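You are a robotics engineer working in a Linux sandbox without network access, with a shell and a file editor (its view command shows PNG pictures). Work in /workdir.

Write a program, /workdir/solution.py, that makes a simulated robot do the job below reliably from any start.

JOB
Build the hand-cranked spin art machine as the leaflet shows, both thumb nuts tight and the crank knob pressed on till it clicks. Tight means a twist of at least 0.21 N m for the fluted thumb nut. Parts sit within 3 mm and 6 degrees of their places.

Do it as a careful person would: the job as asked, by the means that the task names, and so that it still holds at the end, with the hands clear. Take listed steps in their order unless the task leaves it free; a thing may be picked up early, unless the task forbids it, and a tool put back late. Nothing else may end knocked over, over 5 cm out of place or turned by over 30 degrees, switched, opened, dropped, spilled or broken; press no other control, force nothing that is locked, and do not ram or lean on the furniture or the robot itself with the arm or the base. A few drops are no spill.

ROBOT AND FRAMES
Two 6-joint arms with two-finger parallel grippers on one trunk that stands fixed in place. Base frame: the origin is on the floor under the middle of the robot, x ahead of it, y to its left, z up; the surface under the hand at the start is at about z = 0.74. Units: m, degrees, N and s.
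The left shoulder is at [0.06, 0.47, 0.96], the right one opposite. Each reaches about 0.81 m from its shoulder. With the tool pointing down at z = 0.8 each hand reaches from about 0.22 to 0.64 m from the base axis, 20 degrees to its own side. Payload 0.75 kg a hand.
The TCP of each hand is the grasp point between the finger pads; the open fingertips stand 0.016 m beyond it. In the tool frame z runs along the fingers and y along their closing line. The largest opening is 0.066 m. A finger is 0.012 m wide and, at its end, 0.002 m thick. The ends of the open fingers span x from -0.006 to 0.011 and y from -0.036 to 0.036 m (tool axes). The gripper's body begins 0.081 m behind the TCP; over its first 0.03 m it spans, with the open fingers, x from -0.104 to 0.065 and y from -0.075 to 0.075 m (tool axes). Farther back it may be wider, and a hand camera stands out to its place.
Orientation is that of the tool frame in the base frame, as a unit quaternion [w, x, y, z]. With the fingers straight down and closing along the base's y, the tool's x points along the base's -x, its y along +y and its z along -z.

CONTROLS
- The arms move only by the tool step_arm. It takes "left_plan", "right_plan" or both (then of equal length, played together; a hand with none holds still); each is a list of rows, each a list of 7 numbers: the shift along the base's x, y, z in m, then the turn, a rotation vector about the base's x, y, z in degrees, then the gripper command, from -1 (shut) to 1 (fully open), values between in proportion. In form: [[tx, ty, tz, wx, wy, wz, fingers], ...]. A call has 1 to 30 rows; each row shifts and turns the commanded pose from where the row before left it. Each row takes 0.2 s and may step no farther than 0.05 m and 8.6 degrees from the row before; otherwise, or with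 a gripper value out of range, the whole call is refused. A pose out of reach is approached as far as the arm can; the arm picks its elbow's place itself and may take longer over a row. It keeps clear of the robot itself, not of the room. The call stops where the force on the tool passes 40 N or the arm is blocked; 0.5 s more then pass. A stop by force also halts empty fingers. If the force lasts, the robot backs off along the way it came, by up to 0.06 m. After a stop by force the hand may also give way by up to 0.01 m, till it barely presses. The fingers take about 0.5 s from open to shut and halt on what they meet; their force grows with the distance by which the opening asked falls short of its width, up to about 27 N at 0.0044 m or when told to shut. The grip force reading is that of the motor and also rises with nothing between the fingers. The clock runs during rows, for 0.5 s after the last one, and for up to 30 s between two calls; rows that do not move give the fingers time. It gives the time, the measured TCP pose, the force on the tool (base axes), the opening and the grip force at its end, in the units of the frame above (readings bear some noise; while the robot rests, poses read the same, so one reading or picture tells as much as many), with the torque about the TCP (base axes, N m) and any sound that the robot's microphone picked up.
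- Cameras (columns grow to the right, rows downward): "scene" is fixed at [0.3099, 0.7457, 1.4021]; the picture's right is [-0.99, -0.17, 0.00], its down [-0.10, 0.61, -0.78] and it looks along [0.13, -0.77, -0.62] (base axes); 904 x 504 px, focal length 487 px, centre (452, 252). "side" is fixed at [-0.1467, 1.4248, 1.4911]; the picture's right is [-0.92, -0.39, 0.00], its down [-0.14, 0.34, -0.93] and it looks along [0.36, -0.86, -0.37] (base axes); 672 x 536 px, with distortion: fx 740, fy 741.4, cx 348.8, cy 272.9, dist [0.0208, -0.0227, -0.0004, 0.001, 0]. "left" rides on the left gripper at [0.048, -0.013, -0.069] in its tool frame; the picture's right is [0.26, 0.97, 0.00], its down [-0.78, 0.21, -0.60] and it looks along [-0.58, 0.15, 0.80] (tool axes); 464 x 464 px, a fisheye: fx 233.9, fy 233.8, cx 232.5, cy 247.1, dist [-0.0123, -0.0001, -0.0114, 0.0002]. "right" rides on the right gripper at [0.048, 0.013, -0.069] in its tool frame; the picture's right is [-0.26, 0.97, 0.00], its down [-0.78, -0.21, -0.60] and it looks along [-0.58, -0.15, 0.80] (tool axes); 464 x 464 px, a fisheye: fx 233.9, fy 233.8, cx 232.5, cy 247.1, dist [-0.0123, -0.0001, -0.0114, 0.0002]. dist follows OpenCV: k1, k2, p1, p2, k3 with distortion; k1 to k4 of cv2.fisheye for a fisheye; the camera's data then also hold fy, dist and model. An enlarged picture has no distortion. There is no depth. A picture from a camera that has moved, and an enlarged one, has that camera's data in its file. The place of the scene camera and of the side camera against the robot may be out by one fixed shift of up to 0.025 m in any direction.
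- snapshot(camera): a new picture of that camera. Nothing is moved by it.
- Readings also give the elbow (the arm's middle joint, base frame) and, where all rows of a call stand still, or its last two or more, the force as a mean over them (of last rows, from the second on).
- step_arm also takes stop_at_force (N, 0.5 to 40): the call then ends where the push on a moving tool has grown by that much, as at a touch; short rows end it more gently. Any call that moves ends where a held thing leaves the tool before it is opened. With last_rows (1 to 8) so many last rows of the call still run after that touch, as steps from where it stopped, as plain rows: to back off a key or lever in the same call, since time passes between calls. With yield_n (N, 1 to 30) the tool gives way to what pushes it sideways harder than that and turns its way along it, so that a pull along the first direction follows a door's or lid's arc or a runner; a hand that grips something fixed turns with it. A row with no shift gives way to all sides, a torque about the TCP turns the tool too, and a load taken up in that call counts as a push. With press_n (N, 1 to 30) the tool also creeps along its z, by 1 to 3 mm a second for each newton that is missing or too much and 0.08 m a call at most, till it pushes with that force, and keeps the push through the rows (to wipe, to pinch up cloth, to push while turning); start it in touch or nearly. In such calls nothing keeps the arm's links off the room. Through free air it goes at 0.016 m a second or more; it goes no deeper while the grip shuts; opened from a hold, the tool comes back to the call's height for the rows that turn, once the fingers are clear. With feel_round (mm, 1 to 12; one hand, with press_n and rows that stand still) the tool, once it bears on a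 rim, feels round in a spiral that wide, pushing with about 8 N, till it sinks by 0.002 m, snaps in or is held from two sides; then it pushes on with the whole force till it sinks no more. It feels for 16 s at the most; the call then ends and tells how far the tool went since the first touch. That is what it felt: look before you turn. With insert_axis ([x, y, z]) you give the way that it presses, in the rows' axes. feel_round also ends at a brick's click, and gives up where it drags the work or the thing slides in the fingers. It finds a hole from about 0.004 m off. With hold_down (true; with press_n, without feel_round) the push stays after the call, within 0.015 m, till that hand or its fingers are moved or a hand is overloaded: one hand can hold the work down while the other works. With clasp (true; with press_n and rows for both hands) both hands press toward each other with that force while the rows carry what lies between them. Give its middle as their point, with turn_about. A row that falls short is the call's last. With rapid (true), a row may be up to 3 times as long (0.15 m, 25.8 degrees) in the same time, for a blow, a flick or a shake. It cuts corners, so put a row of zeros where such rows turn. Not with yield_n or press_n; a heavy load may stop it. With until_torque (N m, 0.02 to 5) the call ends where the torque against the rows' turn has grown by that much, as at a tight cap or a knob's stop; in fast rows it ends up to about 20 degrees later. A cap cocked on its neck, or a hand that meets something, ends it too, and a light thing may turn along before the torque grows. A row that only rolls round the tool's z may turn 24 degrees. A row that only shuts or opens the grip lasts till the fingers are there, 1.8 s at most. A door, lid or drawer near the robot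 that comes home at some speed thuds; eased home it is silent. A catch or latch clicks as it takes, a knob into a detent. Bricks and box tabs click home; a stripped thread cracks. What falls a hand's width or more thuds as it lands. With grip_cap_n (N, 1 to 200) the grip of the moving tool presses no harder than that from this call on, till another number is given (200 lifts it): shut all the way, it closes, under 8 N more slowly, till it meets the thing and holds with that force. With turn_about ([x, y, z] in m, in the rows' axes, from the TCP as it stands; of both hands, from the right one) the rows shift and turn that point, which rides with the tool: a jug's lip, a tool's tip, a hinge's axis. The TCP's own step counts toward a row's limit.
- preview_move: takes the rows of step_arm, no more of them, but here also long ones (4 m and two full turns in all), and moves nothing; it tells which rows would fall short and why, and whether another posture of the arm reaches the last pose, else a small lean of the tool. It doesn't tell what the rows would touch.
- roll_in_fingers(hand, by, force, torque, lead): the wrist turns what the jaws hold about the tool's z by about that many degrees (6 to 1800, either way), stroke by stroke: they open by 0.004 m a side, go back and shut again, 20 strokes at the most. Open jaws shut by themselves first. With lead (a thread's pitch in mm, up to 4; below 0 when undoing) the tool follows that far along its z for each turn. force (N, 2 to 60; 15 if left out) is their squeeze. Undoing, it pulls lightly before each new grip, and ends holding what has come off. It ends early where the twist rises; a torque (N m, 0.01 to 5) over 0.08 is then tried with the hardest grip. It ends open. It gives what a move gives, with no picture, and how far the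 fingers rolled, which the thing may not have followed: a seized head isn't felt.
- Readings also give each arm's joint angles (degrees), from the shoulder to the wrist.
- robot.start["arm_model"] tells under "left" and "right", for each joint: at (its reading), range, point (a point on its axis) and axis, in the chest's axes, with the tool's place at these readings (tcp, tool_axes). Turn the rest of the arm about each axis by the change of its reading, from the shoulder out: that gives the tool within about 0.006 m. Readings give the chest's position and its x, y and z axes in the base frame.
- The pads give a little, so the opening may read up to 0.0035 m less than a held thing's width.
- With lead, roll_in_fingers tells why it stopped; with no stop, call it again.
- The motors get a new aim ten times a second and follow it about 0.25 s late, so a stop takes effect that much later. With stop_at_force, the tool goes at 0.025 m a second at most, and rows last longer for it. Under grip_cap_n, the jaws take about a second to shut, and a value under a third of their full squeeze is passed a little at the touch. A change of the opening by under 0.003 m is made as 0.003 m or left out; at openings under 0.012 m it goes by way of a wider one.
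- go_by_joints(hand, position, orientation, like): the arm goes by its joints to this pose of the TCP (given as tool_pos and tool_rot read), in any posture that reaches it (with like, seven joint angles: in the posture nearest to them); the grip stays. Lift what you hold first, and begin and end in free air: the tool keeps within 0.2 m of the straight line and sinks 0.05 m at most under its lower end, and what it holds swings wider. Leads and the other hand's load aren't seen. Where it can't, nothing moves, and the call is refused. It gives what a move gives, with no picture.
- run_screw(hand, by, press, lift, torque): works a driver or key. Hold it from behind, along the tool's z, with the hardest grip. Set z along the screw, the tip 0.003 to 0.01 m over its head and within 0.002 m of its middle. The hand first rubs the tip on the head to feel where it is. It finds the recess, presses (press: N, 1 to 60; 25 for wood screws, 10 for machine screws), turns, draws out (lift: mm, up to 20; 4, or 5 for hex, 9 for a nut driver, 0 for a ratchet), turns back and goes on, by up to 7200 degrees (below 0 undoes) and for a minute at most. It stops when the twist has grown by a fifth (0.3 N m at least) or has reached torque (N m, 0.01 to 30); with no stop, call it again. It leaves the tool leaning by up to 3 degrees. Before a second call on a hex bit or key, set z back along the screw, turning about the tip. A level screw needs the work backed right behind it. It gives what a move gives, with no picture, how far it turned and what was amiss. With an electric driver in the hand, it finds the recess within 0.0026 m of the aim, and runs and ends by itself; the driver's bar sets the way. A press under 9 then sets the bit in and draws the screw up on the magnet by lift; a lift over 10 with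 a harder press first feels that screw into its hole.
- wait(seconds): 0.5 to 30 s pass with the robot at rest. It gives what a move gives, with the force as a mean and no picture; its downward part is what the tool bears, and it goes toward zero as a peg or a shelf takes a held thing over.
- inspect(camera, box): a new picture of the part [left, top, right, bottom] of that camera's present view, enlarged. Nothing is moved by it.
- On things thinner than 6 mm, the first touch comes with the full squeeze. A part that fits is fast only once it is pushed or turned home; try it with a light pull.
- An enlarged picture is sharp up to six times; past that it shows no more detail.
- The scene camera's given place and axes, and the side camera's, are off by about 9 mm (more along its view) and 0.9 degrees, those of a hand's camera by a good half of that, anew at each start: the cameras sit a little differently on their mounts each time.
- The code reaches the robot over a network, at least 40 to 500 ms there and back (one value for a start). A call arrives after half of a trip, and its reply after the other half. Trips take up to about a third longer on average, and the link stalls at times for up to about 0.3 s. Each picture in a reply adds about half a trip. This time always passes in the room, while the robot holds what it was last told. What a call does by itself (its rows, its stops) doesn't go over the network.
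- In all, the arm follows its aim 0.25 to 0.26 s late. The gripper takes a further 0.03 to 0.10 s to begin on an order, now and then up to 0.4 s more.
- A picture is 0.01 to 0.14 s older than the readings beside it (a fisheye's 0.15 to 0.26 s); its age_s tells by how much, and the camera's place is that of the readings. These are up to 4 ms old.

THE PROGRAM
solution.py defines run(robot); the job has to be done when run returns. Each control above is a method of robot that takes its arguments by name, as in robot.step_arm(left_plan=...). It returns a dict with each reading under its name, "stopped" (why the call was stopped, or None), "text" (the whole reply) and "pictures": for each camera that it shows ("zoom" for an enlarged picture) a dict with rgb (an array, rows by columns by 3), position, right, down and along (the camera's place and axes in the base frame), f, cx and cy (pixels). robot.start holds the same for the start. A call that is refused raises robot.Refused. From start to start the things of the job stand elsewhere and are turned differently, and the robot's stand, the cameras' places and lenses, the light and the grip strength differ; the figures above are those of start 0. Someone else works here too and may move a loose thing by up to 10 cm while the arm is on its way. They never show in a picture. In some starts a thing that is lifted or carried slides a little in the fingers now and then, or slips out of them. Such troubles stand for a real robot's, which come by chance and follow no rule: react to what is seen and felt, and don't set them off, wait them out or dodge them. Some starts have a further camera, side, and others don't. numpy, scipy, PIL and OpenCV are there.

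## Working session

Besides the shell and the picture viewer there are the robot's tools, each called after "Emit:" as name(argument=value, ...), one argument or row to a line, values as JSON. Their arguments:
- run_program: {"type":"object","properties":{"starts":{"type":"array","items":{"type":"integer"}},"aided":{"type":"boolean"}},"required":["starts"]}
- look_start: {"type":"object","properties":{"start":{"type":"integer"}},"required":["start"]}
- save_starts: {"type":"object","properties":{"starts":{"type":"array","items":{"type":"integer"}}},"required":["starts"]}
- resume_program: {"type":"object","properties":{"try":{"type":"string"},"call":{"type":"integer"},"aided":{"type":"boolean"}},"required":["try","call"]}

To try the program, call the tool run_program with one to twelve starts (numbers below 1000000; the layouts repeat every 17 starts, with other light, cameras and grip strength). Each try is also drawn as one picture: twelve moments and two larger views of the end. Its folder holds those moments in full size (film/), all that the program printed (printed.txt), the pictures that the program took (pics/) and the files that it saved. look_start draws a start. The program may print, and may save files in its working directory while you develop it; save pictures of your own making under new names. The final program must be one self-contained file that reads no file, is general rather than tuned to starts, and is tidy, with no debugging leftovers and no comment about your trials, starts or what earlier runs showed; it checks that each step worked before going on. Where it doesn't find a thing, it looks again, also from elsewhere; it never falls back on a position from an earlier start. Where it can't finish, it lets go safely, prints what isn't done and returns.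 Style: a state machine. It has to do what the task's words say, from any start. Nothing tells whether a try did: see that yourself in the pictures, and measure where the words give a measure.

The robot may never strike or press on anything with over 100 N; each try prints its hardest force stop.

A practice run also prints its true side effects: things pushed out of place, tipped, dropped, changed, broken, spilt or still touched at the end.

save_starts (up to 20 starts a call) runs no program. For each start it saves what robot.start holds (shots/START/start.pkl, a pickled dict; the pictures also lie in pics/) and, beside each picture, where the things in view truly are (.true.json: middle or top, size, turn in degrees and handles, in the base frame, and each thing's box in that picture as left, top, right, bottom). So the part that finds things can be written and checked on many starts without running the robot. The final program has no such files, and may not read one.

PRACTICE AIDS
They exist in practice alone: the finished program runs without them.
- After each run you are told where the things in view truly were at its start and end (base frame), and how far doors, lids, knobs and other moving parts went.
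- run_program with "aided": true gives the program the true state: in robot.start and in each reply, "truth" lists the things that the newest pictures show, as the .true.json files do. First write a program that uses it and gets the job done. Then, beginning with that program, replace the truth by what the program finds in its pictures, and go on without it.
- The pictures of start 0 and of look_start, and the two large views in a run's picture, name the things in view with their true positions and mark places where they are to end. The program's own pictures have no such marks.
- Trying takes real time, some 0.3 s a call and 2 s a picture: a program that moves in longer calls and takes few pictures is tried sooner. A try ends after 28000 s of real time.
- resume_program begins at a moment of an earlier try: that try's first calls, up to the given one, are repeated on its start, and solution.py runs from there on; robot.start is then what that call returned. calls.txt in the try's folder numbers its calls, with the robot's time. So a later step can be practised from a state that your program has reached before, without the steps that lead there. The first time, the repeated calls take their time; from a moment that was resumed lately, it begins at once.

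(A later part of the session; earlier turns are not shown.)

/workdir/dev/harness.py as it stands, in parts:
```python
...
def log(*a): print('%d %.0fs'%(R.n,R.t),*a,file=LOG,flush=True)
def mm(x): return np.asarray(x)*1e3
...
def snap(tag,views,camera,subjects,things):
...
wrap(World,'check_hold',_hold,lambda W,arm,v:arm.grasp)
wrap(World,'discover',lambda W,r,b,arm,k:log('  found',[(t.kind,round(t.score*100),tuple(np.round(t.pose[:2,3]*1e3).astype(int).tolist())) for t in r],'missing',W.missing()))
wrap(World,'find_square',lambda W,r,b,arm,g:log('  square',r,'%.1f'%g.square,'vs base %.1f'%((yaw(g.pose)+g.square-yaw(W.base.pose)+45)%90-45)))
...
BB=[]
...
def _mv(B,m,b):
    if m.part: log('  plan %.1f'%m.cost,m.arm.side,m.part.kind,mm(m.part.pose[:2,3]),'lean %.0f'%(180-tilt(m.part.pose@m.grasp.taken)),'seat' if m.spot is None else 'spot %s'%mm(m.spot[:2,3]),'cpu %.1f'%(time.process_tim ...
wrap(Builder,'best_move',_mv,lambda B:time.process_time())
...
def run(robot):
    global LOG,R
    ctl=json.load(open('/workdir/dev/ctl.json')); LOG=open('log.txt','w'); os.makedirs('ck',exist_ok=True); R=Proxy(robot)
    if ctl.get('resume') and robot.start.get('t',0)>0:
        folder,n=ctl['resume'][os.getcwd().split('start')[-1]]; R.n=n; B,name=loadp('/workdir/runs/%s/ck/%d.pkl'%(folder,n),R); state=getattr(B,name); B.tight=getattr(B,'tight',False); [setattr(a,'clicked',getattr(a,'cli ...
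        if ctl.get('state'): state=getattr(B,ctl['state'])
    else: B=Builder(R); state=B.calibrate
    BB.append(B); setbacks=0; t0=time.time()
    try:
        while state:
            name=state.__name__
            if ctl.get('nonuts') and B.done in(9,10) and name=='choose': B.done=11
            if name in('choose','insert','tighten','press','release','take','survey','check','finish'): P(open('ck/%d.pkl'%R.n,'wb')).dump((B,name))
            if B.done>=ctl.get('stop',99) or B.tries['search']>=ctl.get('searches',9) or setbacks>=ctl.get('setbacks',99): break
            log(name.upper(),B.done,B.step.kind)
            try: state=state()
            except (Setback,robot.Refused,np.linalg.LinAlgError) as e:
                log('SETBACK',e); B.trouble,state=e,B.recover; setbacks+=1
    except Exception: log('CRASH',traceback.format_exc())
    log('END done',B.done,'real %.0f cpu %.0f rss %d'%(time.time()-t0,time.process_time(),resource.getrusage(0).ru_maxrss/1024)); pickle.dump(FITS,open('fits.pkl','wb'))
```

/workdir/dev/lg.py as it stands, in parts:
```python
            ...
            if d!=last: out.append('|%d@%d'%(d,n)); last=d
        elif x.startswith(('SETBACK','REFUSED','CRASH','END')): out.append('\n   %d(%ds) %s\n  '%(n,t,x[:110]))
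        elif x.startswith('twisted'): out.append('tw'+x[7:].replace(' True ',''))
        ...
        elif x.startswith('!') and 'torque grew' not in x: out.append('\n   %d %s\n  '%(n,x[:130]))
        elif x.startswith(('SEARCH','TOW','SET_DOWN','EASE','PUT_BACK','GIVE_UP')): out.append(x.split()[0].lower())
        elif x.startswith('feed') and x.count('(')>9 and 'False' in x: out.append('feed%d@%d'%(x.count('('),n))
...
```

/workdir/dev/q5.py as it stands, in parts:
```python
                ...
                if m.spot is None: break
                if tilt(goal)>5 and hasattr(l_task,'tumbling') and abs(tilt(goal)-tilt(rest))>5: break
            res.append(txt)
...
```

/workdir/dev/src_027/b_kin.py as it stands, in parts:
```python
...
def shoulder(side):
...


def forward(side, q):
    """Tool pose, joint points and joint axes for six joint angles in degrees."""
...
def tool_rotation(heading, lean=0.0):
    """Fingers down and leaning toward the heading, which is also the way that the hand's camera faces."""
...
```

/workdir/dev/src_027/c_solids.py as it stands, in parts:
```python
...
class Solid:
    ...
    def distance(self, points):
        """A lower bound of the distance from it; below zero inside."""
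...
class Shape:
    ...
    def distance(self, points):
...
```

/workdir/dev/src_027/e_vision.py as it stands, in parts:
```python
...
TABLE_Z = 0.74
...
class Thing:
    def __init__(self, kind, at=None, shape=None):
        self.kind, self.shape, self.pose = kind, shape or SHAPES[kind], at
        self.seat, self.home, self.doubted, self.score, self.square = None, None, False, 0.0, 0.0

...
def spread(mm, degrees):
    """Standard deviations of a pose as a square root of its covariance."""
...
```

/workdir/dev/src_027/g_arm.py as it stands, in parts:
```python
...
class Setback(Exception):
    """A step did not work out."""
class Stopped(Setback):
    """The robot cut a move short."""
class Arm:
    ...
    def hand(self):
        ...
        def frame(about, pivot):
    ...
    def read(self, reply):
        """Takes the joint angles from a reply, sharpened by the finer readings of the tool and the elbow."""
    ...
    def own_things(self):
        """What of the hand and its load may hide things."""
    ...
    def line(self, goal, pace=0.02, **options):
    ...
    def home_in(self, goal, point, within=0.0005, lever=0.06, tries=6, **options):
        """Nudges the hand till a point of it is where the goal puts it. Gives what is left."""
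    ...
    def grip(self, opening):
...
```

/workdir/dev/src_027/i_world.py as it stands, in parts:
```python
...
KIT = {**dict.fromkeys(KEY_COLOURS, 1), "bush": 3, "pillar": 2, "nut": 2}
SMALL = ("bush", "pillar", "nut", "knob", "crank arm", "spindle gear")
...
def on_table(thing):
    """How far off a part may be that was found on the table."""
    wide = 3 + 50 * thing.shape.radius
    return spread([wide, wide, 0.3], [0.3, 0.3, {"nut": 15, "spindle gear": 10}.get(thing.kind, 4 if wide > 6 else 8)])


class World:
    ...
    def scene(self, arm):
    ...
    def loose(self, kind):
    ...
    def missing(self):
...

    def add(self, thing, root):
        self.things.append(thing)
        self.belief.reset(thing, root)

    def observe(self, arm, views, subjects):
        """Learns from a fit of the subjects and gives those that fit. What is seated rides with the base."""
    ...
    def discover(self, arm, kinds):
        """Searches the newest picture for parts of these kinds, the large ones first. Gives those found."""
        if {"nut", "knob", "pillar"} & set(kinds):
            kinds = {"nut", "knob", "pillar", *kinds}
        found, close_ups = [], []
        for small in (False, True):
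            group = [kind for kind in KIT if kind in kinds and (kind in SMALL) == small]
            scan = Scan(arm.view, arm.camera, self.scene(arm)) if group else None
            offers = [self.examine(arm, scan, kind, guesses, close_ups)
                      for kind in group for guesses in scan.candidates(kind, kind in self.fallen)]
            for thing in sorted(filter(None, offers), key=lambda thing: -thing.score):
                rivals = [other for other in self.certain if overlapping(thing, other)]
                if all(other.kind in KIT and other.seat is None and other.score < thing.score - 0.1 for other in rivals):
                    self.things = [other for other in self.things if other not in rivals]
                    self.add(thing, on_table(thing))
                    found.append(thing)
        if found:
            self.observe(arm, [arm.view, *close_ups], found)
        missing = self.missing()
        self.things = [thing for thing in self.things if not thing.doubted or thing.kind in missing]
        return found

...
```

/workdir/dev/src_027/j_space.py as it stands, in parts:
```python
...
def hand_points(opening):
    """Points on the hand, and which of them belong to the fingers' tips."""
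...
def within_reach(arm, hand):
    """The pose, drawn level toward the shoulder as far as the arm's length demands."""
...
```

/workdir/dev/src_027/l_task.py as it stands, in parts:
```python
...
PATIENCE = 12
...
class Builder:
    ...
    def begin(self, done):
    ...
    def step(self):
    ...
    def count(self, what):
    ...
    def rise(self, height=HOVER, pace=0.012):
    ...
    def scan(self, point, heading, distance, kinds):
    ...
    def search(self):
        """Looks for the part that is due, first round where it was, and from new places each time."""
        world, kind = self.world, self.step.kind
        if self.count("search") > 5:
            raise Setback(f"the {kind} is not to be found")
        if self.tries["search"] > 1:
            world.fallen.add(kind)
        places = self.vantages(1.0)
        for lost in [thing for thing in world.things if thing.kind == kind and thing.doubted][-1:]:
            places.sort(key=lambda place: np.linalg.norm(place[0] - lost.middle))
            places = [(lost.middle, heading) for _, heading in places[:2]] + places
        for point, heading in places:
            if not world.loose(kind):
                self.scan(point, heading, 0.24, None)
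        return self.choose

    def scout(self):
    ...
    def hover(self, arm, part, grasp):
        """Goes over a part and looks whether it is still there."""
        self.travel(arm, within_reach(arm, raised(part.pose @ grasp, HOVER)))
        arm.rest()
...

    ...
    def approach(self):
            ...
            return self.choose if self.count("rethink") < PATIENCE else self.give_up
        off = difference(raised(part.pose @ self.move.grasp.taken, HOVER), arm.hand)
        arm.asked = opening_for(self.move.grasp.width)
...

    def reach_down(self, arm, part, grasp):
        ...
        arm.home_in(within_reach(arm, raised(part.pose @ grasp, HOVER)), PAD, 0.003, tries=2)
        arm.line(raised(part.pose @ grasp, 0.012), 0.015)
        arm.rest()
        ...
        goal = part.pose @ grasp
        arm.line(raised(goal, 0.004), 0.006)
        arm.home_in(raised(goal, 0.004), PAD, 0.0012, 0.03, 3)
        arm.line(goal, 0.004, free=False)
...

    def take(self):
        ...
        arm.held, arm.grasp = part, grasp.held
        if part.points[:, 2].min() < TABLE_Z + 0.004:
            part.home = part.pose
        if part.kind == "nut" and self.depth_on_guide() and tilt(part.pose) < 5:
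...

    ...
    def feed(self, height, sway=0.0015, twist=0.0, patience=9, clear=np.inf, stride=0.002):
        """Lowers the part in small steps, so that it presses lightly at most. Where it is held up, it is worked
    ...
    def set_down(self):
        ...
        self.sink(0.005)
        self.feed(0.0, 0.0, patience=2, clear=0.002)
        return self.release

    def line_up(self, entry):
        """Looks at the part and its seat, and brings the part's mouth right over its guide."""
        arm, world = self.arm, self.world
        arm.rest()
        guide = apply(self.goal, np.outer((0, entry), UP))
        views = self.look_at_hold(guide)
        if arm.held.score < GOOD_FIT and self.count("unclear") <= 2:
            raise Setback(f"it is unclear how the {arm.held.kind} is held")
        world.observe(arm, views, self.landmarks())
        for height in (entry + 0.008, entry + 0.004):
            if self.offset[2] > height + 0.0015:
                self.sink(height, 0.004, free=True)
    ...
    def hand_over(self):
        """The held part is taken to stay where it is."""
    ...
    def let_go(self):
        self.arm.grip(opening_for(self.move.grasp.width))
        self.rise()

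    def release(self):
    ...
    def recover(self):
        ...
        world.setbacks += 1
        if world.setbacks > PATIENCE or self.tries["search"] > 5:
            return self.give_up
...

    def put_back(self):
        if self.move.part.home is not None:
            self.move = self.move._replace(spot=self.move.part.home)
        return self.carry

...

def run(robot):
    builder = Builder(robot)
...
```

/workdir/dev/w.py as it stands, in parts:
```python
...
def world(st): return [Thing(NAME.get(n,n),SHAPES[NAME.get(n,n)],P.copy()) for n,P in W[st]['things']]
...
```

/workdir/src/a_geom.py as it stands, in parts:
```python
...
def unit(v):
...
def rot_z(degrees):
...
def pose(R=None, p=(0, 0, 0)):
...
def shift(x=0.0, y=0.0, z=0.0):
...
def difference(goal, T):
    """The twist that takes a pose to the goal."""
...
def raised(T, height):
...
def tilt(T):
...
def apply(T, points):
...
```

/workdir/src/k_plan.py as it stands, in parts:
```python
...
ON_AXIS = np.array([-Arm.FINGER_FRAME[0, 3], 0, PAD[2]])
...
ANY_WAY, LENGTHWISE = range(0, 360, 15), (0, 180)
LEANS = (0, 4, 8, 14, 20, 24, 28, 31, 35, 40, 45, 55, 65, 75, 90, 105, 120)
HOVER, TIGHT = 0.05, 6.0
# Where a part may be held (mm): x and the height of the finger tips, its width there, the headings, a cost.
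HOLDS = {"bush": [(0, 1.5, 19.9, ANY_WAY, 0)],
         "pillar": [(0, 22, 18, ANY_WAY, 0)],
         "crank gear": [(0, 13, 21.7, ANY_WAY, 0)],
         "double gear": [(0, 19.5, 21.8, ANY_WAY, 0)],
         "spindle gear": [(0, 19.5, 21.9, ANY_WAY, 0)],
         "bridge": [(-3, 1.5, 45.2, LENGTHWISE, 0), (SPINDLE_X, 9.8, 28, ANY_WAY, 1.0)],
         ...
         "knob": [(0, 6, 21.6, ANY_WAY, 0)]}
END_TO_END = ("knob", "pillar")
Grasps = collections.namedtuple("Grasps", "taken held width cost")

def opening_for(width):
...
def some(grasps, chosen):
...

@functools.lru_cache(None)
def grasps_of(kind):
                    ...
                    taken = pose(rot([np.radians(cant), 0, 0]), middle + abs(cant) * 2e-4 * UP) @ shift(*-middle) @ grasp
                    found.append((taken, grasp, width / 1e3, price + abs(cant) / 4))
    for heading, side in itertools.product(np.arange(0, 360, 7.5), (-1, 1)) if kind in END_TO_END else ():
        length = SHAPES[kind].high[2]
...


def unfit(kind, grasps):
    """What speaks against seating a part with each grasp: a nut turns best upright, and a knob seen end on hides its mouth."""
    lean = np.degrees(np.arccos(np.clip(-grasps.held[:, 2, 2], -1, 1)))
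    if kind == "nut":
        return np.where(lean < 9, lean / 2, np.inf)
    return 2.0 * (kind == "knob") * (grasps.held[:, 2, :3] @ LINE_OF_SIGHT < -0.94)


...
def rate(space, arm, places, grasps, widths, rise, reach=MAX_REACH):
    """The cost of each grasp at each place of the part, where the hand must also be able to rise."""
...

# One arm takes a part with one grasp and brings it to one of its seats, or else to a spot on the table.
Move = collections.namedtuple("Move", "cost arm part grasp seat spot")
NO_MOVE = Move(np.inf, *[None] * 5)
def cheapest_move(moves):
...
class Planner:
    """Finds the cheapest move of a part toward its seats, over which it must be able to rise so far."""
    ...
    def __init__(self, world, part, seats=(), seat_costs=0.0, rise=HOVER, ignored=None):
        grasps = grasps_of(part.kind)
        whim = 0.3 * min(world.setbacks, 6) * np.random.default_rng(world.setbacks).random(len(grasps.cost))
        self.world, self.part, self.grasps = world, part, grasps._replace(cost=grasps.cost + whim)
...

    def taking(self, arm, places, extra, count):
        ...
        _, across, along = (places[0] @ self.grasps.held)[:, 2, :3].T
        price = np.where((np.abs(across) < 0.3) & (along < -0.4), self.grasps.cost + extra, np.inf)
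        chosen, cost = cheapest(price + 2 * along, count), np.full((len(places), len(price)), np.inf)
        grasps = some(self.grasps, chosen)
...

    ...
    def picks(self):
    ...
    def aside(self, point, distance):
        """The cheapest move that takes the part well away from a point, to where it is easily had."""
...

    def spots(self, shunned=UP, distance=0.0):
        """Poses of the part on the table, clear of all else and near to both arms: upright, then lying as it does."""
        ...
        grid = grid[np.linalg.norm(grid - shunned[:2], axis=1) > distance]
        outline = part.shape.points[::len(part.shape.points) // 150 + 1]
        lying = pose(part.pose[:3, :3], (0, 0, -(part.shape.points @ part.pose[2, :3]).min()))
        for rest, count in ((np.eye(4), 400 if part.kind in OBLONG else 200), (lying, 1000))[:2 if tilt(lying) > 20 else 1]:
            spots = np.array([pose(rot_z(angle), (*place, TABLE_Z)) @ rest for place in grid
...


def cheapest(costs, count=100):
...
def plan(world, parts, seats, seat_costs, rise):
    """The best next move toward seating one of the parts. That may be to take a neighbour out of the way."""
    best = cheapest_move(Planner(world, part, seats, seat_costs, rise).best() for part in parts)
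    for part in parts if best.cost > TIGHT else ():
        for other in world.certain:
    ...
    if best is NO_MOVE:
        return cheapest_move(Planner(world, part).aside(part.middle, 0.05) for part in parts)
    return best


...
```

```bash
cd /workdir
python3 - <<'EOF'
p='/workdir/src/k_plan.py'; s=open(p).read()
a=s.index('END_TO_END = '); b=s.index('Grasps = collections')
s=s[:a]+'''# Further lines across a part that does not stand upright (mm): their middle, their axis, the width along them.
SPARE_HOLDS = {"bush": [((0, 0, 4), 2, 8)],
               "pillar": [((0, 0, 20.5), 2, 41)],
               "crank gear": [((46, 0, 4), 2, 8)],
               "double gear": [((0, 0, 4), 1, 38.5), ((41, 0, 13), 2, 8)],
               "spindle gear": [((0, 0, 42), 1, 15.9)],
               "bridge": [((-3, 0, 4), 1, 45.2)],
               "nut": [((0, 0, 12), 1, 30), ((0, 0, 9.9), 2, 19.8)],
               "teal bottle": [((0, 0, 40), 1, 29.8)],
               "pink bottle": [((0, 0, 40), 1, 29.8)],
               "bowl": [((80.1, 0, 40), 0, 3.6)],
               "cradle": [((0, 0, 17), 1, 57.4), *(((0, y, 15), 2, 4) for y in (-24, 24))],
               "canvas": [((0, y, 8), 2, 16) for y in (-12, 12)],
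               "ring": [((76.85, 0, 11), 0, 19.7), ((81, 0, 8), 2, 16)],
               "crank arm": [((0, 0, 7), 1, 27.7), ((24, 0, 4.85), 2, 9.7)],
               "knob": [((0, 0, KNOB_TOP / 2), 2, KNOB_TOP), ((0, 0, 27), 1, 24.6)]}
'''+s[b:]
a=s.index('@functools.lru_cache(None)'); b=s.index('def unfit')
s=s[:a]+'''def plain_grasps(kind):
    """Hand poses in a part's frame. A flat-sided part can be taken aslant, and then lines up with the pads."""
    for x, height, width, headings, cost in HOLDS[kind]:
        points, tips = hand_points(opening_for(width / 1e3))
        for lean in sorted({*LEANS, *(-lean for lean in LEANS)}):
            slant = np.radians(abs(lean))
            pad = ON_AXIS if kind == "nut" else PAD
            up = height / 1e3 + 0.004 * np.cos(slant) + 0.005 * np.sin(slant)
            for k, heading in enumerate(headings):
                middle = rot_z(heading) @ (0, x / 1e3, up) if kind == "ring" else np.array([x / 1e3, 0, up])
                grasp = pose(tool_rotation(heading, lean), middle) @ shift(*-pad)
                if k == 0 or kind in OBLONG:
                    free = SHAPES[kind].distance(apply(grasp, points[~tips])).min() > 0.003
                price = cost + min(abs(lean) / 60, 1) ** 2 + min(abs(lean) / 38, 1.3) ** 4 * (kind != "knob")
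                if kind == "bridge":
                    price += abs(x * np.sin(np.radians(heading))) / 30
                for cant in (0, -4, 4, -8, 8)[:free * (5 if kind in ("cradle", "canvas") else 1)]:
                    taken = pose(rot([np.radians(cant), 0, 0]), middle + abs(cant) * 2e-4 * UP) @ shift(*-middle) @ grasp
                    yield taken, grasp, width / 1e3, price + abs(cant) / 4


def spare_grasps(kind):
    """Hand poses all round the spare lines."""
    for middle, axis, width in SPARE_HOLDS[kind]:
        points = np.vstack([hand_points(opening)[0] for opening in (opening_for(width / 1e3), width / 1e3 + 0.004)])
        axial = axis == 2 and middle[:2] == (0, 0)
        for side, angle in itertools.product((-1, 1), np.radians(np.arange(0, 360, 7.5))):
            closing = side * np.eye(3)[axis]
            along = rot(angle * closing) @ np.eye(3)[axis - 1]
            grasp = pose(np.array([np.cross(closing, along), closing, along]).T, np.array(middle) / 1e3) @ shift(*-PAD)
            if SHAPES[kind].distance(apply(grasp, points)).min() > 0.0005:
                for heading in (0,) if axial or kind in OBLONG else ANY_WAY:
                    yield *[pose(rot_z(heading)) @ grasp] * 2, width / 1e3, 1.0 if axial else 3.0


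@functools.lru_cache(None)
def grasps_of(kind, aslant):
    found = [*plain_grasps(kind), *(spare_grasps(kind) if aslant else ())]
    return Grasps(*(np.array(column) for column in zip(*found)))


def backed(hand, distance):
    """A pose from which the open fingers get to this one without touching what they are to take."""
    return shift(*distance * unit(UP - hand[2, 1] * hand[:3, 1])) @ hand


'''+s[b:]
s=s.replace('''    if kind == "nut":
        return np.where(lean < 9, lean / 2, np.inf)
    return 2.0 *''','''    if kind == "nut":
        return np.where(lean < 9, lean / 2, np.inf)
    return np.where(grasps.spare, np.inf, 0) + 2.0 *''').replace('np.where(lean < 9, lean / 2, np.inf)','np.where((lean < 9) & ~grasps.spare, lean / 2, np.inf)')
s=s.replace('"taken held width cost"','"taken held width cost spare"').replace("price + abs(cant) / 4\n","price + abs(cant) / 4, False\n").replace("1.0 if axial else 3.0\n","1.0 if axial else 3.0, True\n")
s=s.replace('''# One arm takes a part with one grasp and brings it to one of its seats, or else to a spot on the table.
Move = collections.namedtuple("Move", "cost arm part grasp seat spot")''','''# One arm takes a part with one grasp and brings it to one of its seats, or else to a spot on the table,
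# where it may be left to topple.
Move = collections.namedtuple("Move", "cost arm part grasp seat spot topples", defaults=[False])''')
s=s.replace("grasps = grasps_of(part.kind)\n","grasps = grasps_of(part.kind, tilt(part.pose) > ASLANT)\n")
s=s.replace("HOVER, TIGHT = 0.05, 6.0","HOVER, ASLANT = 0.05, 20\nTIGHT, AWKWARD = 6.0, 10.0")
s=s.replace('''        price = np.where((np.abs(across) < 0.3) & (along < -0.4), self.grasps.cost + extra, np.inf)
''','''        price = np.where(along < -0.4, self.grasps.cost + extra + 5 * np.clip(np.abs(across) / 0.1 - 2.5, 0, 1), np.inf)
''')
s=s.replace('''    def spots(self, shunned=UP, distance=0.0):''','''    def turning_over(self):
        """Moves that hold the part over the table as near to upright as the hand can lean, and let it topple."""
        shape, spots = self.part.shape, next(self.spots(room=1.8), np.zeros((0, 4, 4)))
        back = -self.grasps.held[:, :3, 2]
        slant = np.degrees(np.arccos(np.clip(back[:, 2], -1, 1)))
        for arm, cost in self.picks.items() if len(spots) else ():
            near = spots[np.argsort(np.linalg.norm(spots[:, :2, 3] - shoulder(arm.side)[:2], axis=1))[:len(spots) // 2 + 1:12], :3, 3]
            for g, lean in itertools.product(np.flatnonzero(cheapest(cost + slant / 8, 24)), (40, 50, 58, 65)):
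                left = max(slant[g] - lean, 0)
                R = rot(np.radians(left) * unit(np.cross(back[g], UP)))
                rest = pose(R, -R @ shape.centre * (1, 1, 0) - (shape.points @ R[2]).min() * UP)
                places = [pose(rot_z(angle), spot) @ rest for spot in near for angle in range(0, 360, 30)]
                total = cost[g] + rate(self.space, arm, places, self.grasps.held[[g]], self.grasps.width[[g]], HOVER)[:, 0]
                if left < tilt(self.part.pose) - 30:
                    yield Move(total.min() + left / 10 + 2 * self.DETOUR, arm, self.part, some(self.grasps, g), None,
                               places[np.argmin(total)], left > 0)

    def spots(self, shunned=UP, distance=0.0, room=1.0):''')
s=s.replace("outline = part.shape.points[::len(part.shape.points) // 150 + 1]\n","outline = part.shape.points[::len(part.shape.points) // 150 + 1]\n        outline = outline * np.where(np.arange(len(outline)) % 2, 1, room)[:, None]\n")
s=s.replace('''    best = cheapest_move(Planner(world, part, seats, seat_costs, rise).best() for part in parts)
''','''    planners = [Planner(world, part, seats, seat_costs, rise) for part in parts]
    best = cheapest_move(planner.best() for planner in planners)
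    for planner in planners if best.cost > AWKWARD else ():
        best = cheapest_move([best, *planner.turning_over()]) if tilt(planner.part.pose) > ASLANT else best
''')
s=s.replace("cheapest_move(Planner(world, part).aside(part.middle, 0.05) for part in parts)","cheapest_move(planner.aside(planner.part.middle, 0.05) for planner in planners)")
open(p,'w').write(s)
EOF
cd dev; sed -i "s/if tilt(goal)>5 and hasattr(l_task,'tumbling') and abs(tilt(goal)-tilt(rest))>5: break/if m.topples: txt+='T'; break/" q5.py; export OMP_NUM_THREADS=1; (python3 q5.py "bush,pillar,crank gear,double gear,spindle gear,bridge,nut" > simA.txt 2>&1 &) ; time python3 q5.py "teal bottle,bowl,cradle,canvas,ring,crank arm,knob" > simB.txt 2>&1; sleep 30; cat simA.txt simB.txt | cut -c1-170
```

```text
bush 90 ['50/40(6.1)', '45/45(6.8)', '50/40(6.1)', 'via90:7/7(9.3)50/40(6.1)']
pillar 90 ['50/40(6.1)', '45/45(7.1)', '50/40(6.2)', 'via90:0/0(9.2)50/40(6.1)']
crank gear 137 ['via32:49/58(17.5)T', 'via32:47/58(17.4)T', 'via32:49/58(17.5)T', 'via32:57/58(18.4)T']
crank gear 180 ['NONE', 'NONE', 'NONE', 'NONE']
double gear 180 ['via180:0/0(8.4)via180:0/0(8.4)via180:0/0(8.4)via180:0/0(8.4)', 'via180:0/0(8.4)via180:0/0(8.4)via180:0/0(8.4)via180:0/0(8.4)', 'via180:0/0(8.4)via180:0/
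spindle gear 56 ['43/14(1.4)', '43/14(1.1)', '37/20(1.6)', '16/45(5.7)']
spindle gear 102 ['57/45(7.3)', 'via0:44/60(8.1)4/4(0.6)', '57/45(8.1)', 'via17:31/58(12.3)T']
spindle gear 180 ['via70:60/50(17.3)T', 'via70:60/50(17.3)T', 'via70:60/50(17.3)T', 'via70:60/50(17.3)T']
bridge 180 ['via78:38/65(17.5)T', 'via70:45/65(17.2)T', 'via78:38/65(17.5)T', 'via70:45/65(17.3)T']
nut 48 ['48/0(2.0)', '48/0(1.7)', '48/0(2.0)', 'via0:13/40(5.1)0/0(0.4)']
nut 90 ['via0:55/35(6.6)0/0(0.4)', 'via0:50/40(6.6)0/0(0.4)', 'via0:55/35(6.8)0/0(0.4)', 'via28:27/40(12.1)T']
nut 180 ['via85:45/50(18.4)T', 'via85:45/50(18.4)T', 'via85:45/50(18.4)T', 'via85:45/50(18.4)T']
teal bottle 90 ['55/35(5.0)', '45/45(5.6)', '45/45(7.4)', 'via90:0/0(10.1)55/35(4.8)']
bowl 90 ['66/24(3.2)', 'via0:52/38(7.6)4/4(1.1)', '66/24(3.7)', 'via0:65/38(15.0)4/4(1.1)']
bowl 180 ['via100:15/65(18.8)T', 'via100:15/65(18.8)T', 'via100:15/65(18.8)T', 'via100:15/65(18.8)T']
cradle 90 ['via32:0/58(12.1)T', 'via32:0/58(12.2)T', 'via32:0/58(12.1)T', 'via32:0/58(12.2)T']
cradle 180 ['via78:38/65(17.2)T', 'via77:45/58(17.4)T', 'via78:38/65(17.2)T', 'via77:45/58(17.6)T']
canvas 90 ['via40:0/50(12.2)T', 'via40:0/50(12.3)T', 'via40:0/50(12.2)T', 'via40:0/50(12.3)T']
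ring 180 ['via180:0/0(8.4)via180:0/0(8.4)via180:0/0(8.4)via180:0/0(8.4)', 'via180:0/0(8.4)via180:0/0(8.4)via180:0/0(8.4)via180:0/0(8.4)', 'via180:0/0(8.4)via180:0/0(8.4)v
crank arm 90 ['55/35(7.3)', '45/45(8.4)', '55/35(7.6)', 'via90:0/0(12.4)55/35(7.2)']
crank arm 127 ['via40:37/50(16.2)T', 'via40:37/50(15.9)T', 'via25:52/50(16.7)T', 'via65:26/40(18.4)T']
crank arm 180 ['via85:45/50(18.0)T', 'via70:45/65(17.1)T', 'via70:45/65(16.8)T', 'via84:38/58(18.3)T']
crank arm 127 ['via40:40/50(16.8)T', 'via55:26/50(18.2)T', 'via40:37/50(16.3)T', 'via40:37/50(16.0)T']
crank arm 90 ['50/40(9.6)', 'via90:0/0(13.0)55/35(7.9)', '55/35(8.2)', '45/45(9.5)']
knob 87 ['42/45(3.6)', '42/45(3.3)', '32/55(4.9)', 'via87:3/3(6.7)42/45(3.6)']
knob 180 ['via80:60/40(16.1)T', 'via80:60/40(16.0)T', 'via80:60/40(16.0)T', 'via80:60/40(16.0)T']
real	2m35.102s
user	2m31.232s
sys	0m2.884s
```

```bash
cd /workdir; python3 - <<'EOF'
p='/workdir/src/k_plan.py'; s=open(p).read()
a=s.index('    def turning_over(self):'); b=s.index('    def spots(self')
s=s[:a]+'''    def turning_over(self):
        """Moves that hold the part over the table as near to upright as the hand can lean, and let it topple."""
        shape, spots = self.part.shape, next(self.spots(room=1.8), np.zeros((0, 4, 4)))
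        back = -self.grasps.held[:, :3, 2]
        slant = np.degrees(np.arccos(np.clip(back[:, 2], -1, 1)))
        for arm, cost in self.picks.items() if len(spots) else ():
            near = spots[np.argsort(np.linalg.norm(spots[:, :2, 3] - shoulder(arm.side)[:2], axis=1))[:len(spots) // 2 + 1:12], :3, 3]
            order = np.argsort(cost + slant / 6)[:np.isfinite(cost).sum()]
            _, distinct = np.unique(np.rint(self.grasps.held[order, 2] * (50, 50, 50, 500)), axis=0, return_index=True)
            for g, lean in itertools.product(order[np.sort(distinct)][:16], (40, 50, 58, 65)):
                left = max(slant[g] - lean, 0)
                R = rot(np.radians(left) * unit(np.cross(back[g], UP)))
                rest = pose(R, -R @ shape.centre * (1, 1, 0) - (shape.points @ R[2]).min() * UP)
                places = [pose(rot_z(angle), spot) @ rest for spot in near for angle in range(0, 360, 30)]
                total = cost[g] + rate(self.space, arm, places, self.grasps.held[[g]], self.grasps.width[[g]], HOVER)[:, 0]
                if left < min(tilt(self.part.pose) - 30, 110):
                    yield Move(total.min() + left / 10 + max(left - 78, 0) + 2 * self.DETOUR, arm, self.part, some(self.grasps, g),
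                               None, places[np.argmin(total)], left > 0)

'''+s[b:]
s=s.replace('[((0, 0, 4), 1, 38.5)','[((0, 0, 2), 1, 38.5)')
open(p,'w').write(s)
EOF
cd dev; export OMP_NUM_THREADS=1; (python3 q5.py "double gear,nut" > simA.txt 2>&1 &) ; time python3 q5.py "cradle,ring" > simB.txt 2>&1; sleep 10; cat simA.txt simB.txt | cut -c1-170
```

```text
double gear 180 ['via70:45/65(16.7)T', 'via70:45/65(16.7)T', 'via70:45/65(16.7)T', 'via70:45/65(16.7)T']
nut 48 ['48/0(2.0)', '48/0(1.7)', '48/0(2.0)', 'via0:13/40(5.1)0/0(0.4)']
nut 90 ['via0:55/35(6.6)0/0(0.4)', 'via0:50/40(6.6)0/0(0.4)', 'via0:55/35(6.8)0/0(0.4)', 'via28:27/40(12.1)T']
nut 180 ['via78:52/50(19.4)T', 'via78:52/50(19.4)T', 'via77:45/58(19.5)T', 'via78:52/50(20.9)T']
cradle 90 ['via32:0/58(12.1)T', 'via32:0/58(12.2)T', 'via32:0/58(12.1)T', 'via32:0/58(12.2)T']
cradle 180 ['via78:38/65(17.2)T', 'via77:45/58(17.4)T', 'via78:38/65(17.2)T', 'via77:45/58(17.6)T']
ring 180 ['via100:15/65(43.1)T', 'via100:15/65(43.1)T', 'via100:15/65(43.1)T', 'via100:15/65(43.1)T']
real	0m26.161s
user	0m25.524s
sys	0m0.375s
```

```bash
cd /workdir; sed -i 's/\[((76.85, 0, 11), 0, 19.7)/[((76.85, 0, 8.5), 0, 19.7)/' src/k_plan.py; cd dev; OMP_NUM_THREADS=1 python3 q5.py "ring" | cut -c1-170; cat ../src/f_belief.py | sed -n 1,93p; grep -n "GOOD_FIT =" ../src/*.py
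```

```text
ring 180 ['via70:45/65(16.7)T', 'via70:45/65(16.7)T', 'via70:45/65(16.7)T', 'via70:45/65(16.7)T']
from e_vision import *


# ---------------------------------------------------------------- one filter over the arms' errors and the things' poses

GOOD_FIT = 0.6


def lever(offset):
    """Takes a twist about one point to the twist about a point at this offset."""
    link = np.eye(6)
    link[:3, 3:] = np.cross(np.eye(3), offset).T
    return link


class Belief:
    """A Kalman filter. Each owner keeps its own estimate and takes corrections; the covariance is kept here."""

    def __init__(self):
        self.covariance, self.slots = np.zeros((0, 0)), {}

    def reset(self, owner, root):
        """Forgets all about an owner's error but its spread."""
        if owner not in self.slots:
            self.slots[owner] = slice(len(self.covariance), len(self.covariance) + len(root))
            self.covariance = np.pad(self.covariance, (0, len(root)))
        self.fade(owner, np.zeros(len(root)), root)

    def fade(self, owner, kept, root):
        slot = self.slots[owner]
        self.covariance[slot] *= kept[:, None]
        self.covariance[:, slot] *= kept
        self.loosen(owner, root)

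    def loosen(self, owner, root):
        slot = self.slots[owner]
        self.covariance[slot, slot] += root @ root.T

    def tie(self, thing, parent, root):
        """The thing now sits on the parent, with some play."""
        self.reset(thing, 0 * root)
        link, own, other = lever(thing.pose[:3, 3] - parent.pose[:3, 3]), self.slots[thing], self.slots[parent]
        self.covariance[own] = link @ self.covariance[other]
        self.covariance[:, own] = self.covariance[:, other] @ link.T
        self.loosen(thing, root)

    def predict(self, arm, subjects):
        """How the camera and the subjects move with the errors, and the root of their covariance."""
        eye = arm.camera[:3, 3]
        gain = np.zeros((6 * len(subjects) + 6, len(self.covariance)))
        gain[:6, self.slots[arm]] = arm.sensitivity(eye)
        noise = [np.diag(spread(0.15, 0.05))]
        for k, thing in enumerate(subjects):
            gain[6 * k + 6:6 * k + 12, self.slots[thing]] = np.eye(6)
            blur = 0.002 * np.linalg.norm(thing.middle - eye)
            noise.append(np.repeat([blur, blur / thing.shape.radius], 3))
        return gain, np.linalg.cholesky(gain @ self.covariance @ gain.T + np.diag(np.concatenate(noise) ** 2))

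    @staticmethod
    def best_fit(arm, views, subjects, things, root):
        before, fits = [thing.pose for thing in subjects], []
        for start in np.vstack([np.zeros(root.shape[1]), np.random.default_rng(0).normal(0, 0.7, (4, root.shape[1]))]):
            fits.append(Fit(views, arm.camera, subjects, things, root, 6, start, arm.own_things()))
            for thing, at in zip(subjects, before):
                thing.pose = at
            if fits[-1].overall > 0.82 or fits[0].sway < 5:
                break
        return max(fits, key=lambda fit: fit.overall)

    def observe(self, arm, views, subjects, things, repeats=2):
        """Fits the subjects in an arm's views and learns from those that fit well. Gives these."""
        camera = arm.camera
        gain, root = self.predict(arm, subjects)
        fit = self.best_fit(arm, views, subjects, things, root)
        if repeats and subjects[0].kind == "base" and fit.overall < 0.88:
            freer = np.hstack([root, np.eye(len(root), 6) @ spread(3, 0.8)])
            if self.best_fit(arm, views, subjects, things, freer).overall > max(fit.overall + 0.05, GOOD_FIT):
                self.loosen(arm, np.diag(0.4 * arm.SPREAD))
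                return self.observe(arm, views, subjects, things, repeats - 1)
        for thing, support in zip(subjects, fit.support):
            thing.score = support
        good = [thing for thing, count in zip(subjects, fit.count)
                if thing.score > GOOD_FIT + 0.12 * (fit.sway > 12) and count >= 12]
        if len(good) < len(subjects):
            return self.observe(arm, views, good, things, repeats) if good else []
        link = np.linalg.solve(root, gain @ self.covariance).T
        for owner, slot in self.slots.items():
            owner.correct(link[slot] @ fit.value)
        if repeats and np.linalg.norm(difference(fit.camera, camera)[3:]) > np.radians(1.2):
            return self.observe(arm, views, subjects, things, repeats - 1)
        self.covariance -= link @ (np.eye(len(root)) - fit.covariance) @ link.T
        self.covariance = (self.covariance + self.covariance.T) / 2
        return subjects
../src/f_belief.py:6:GOOD_FIT = 0.6
```

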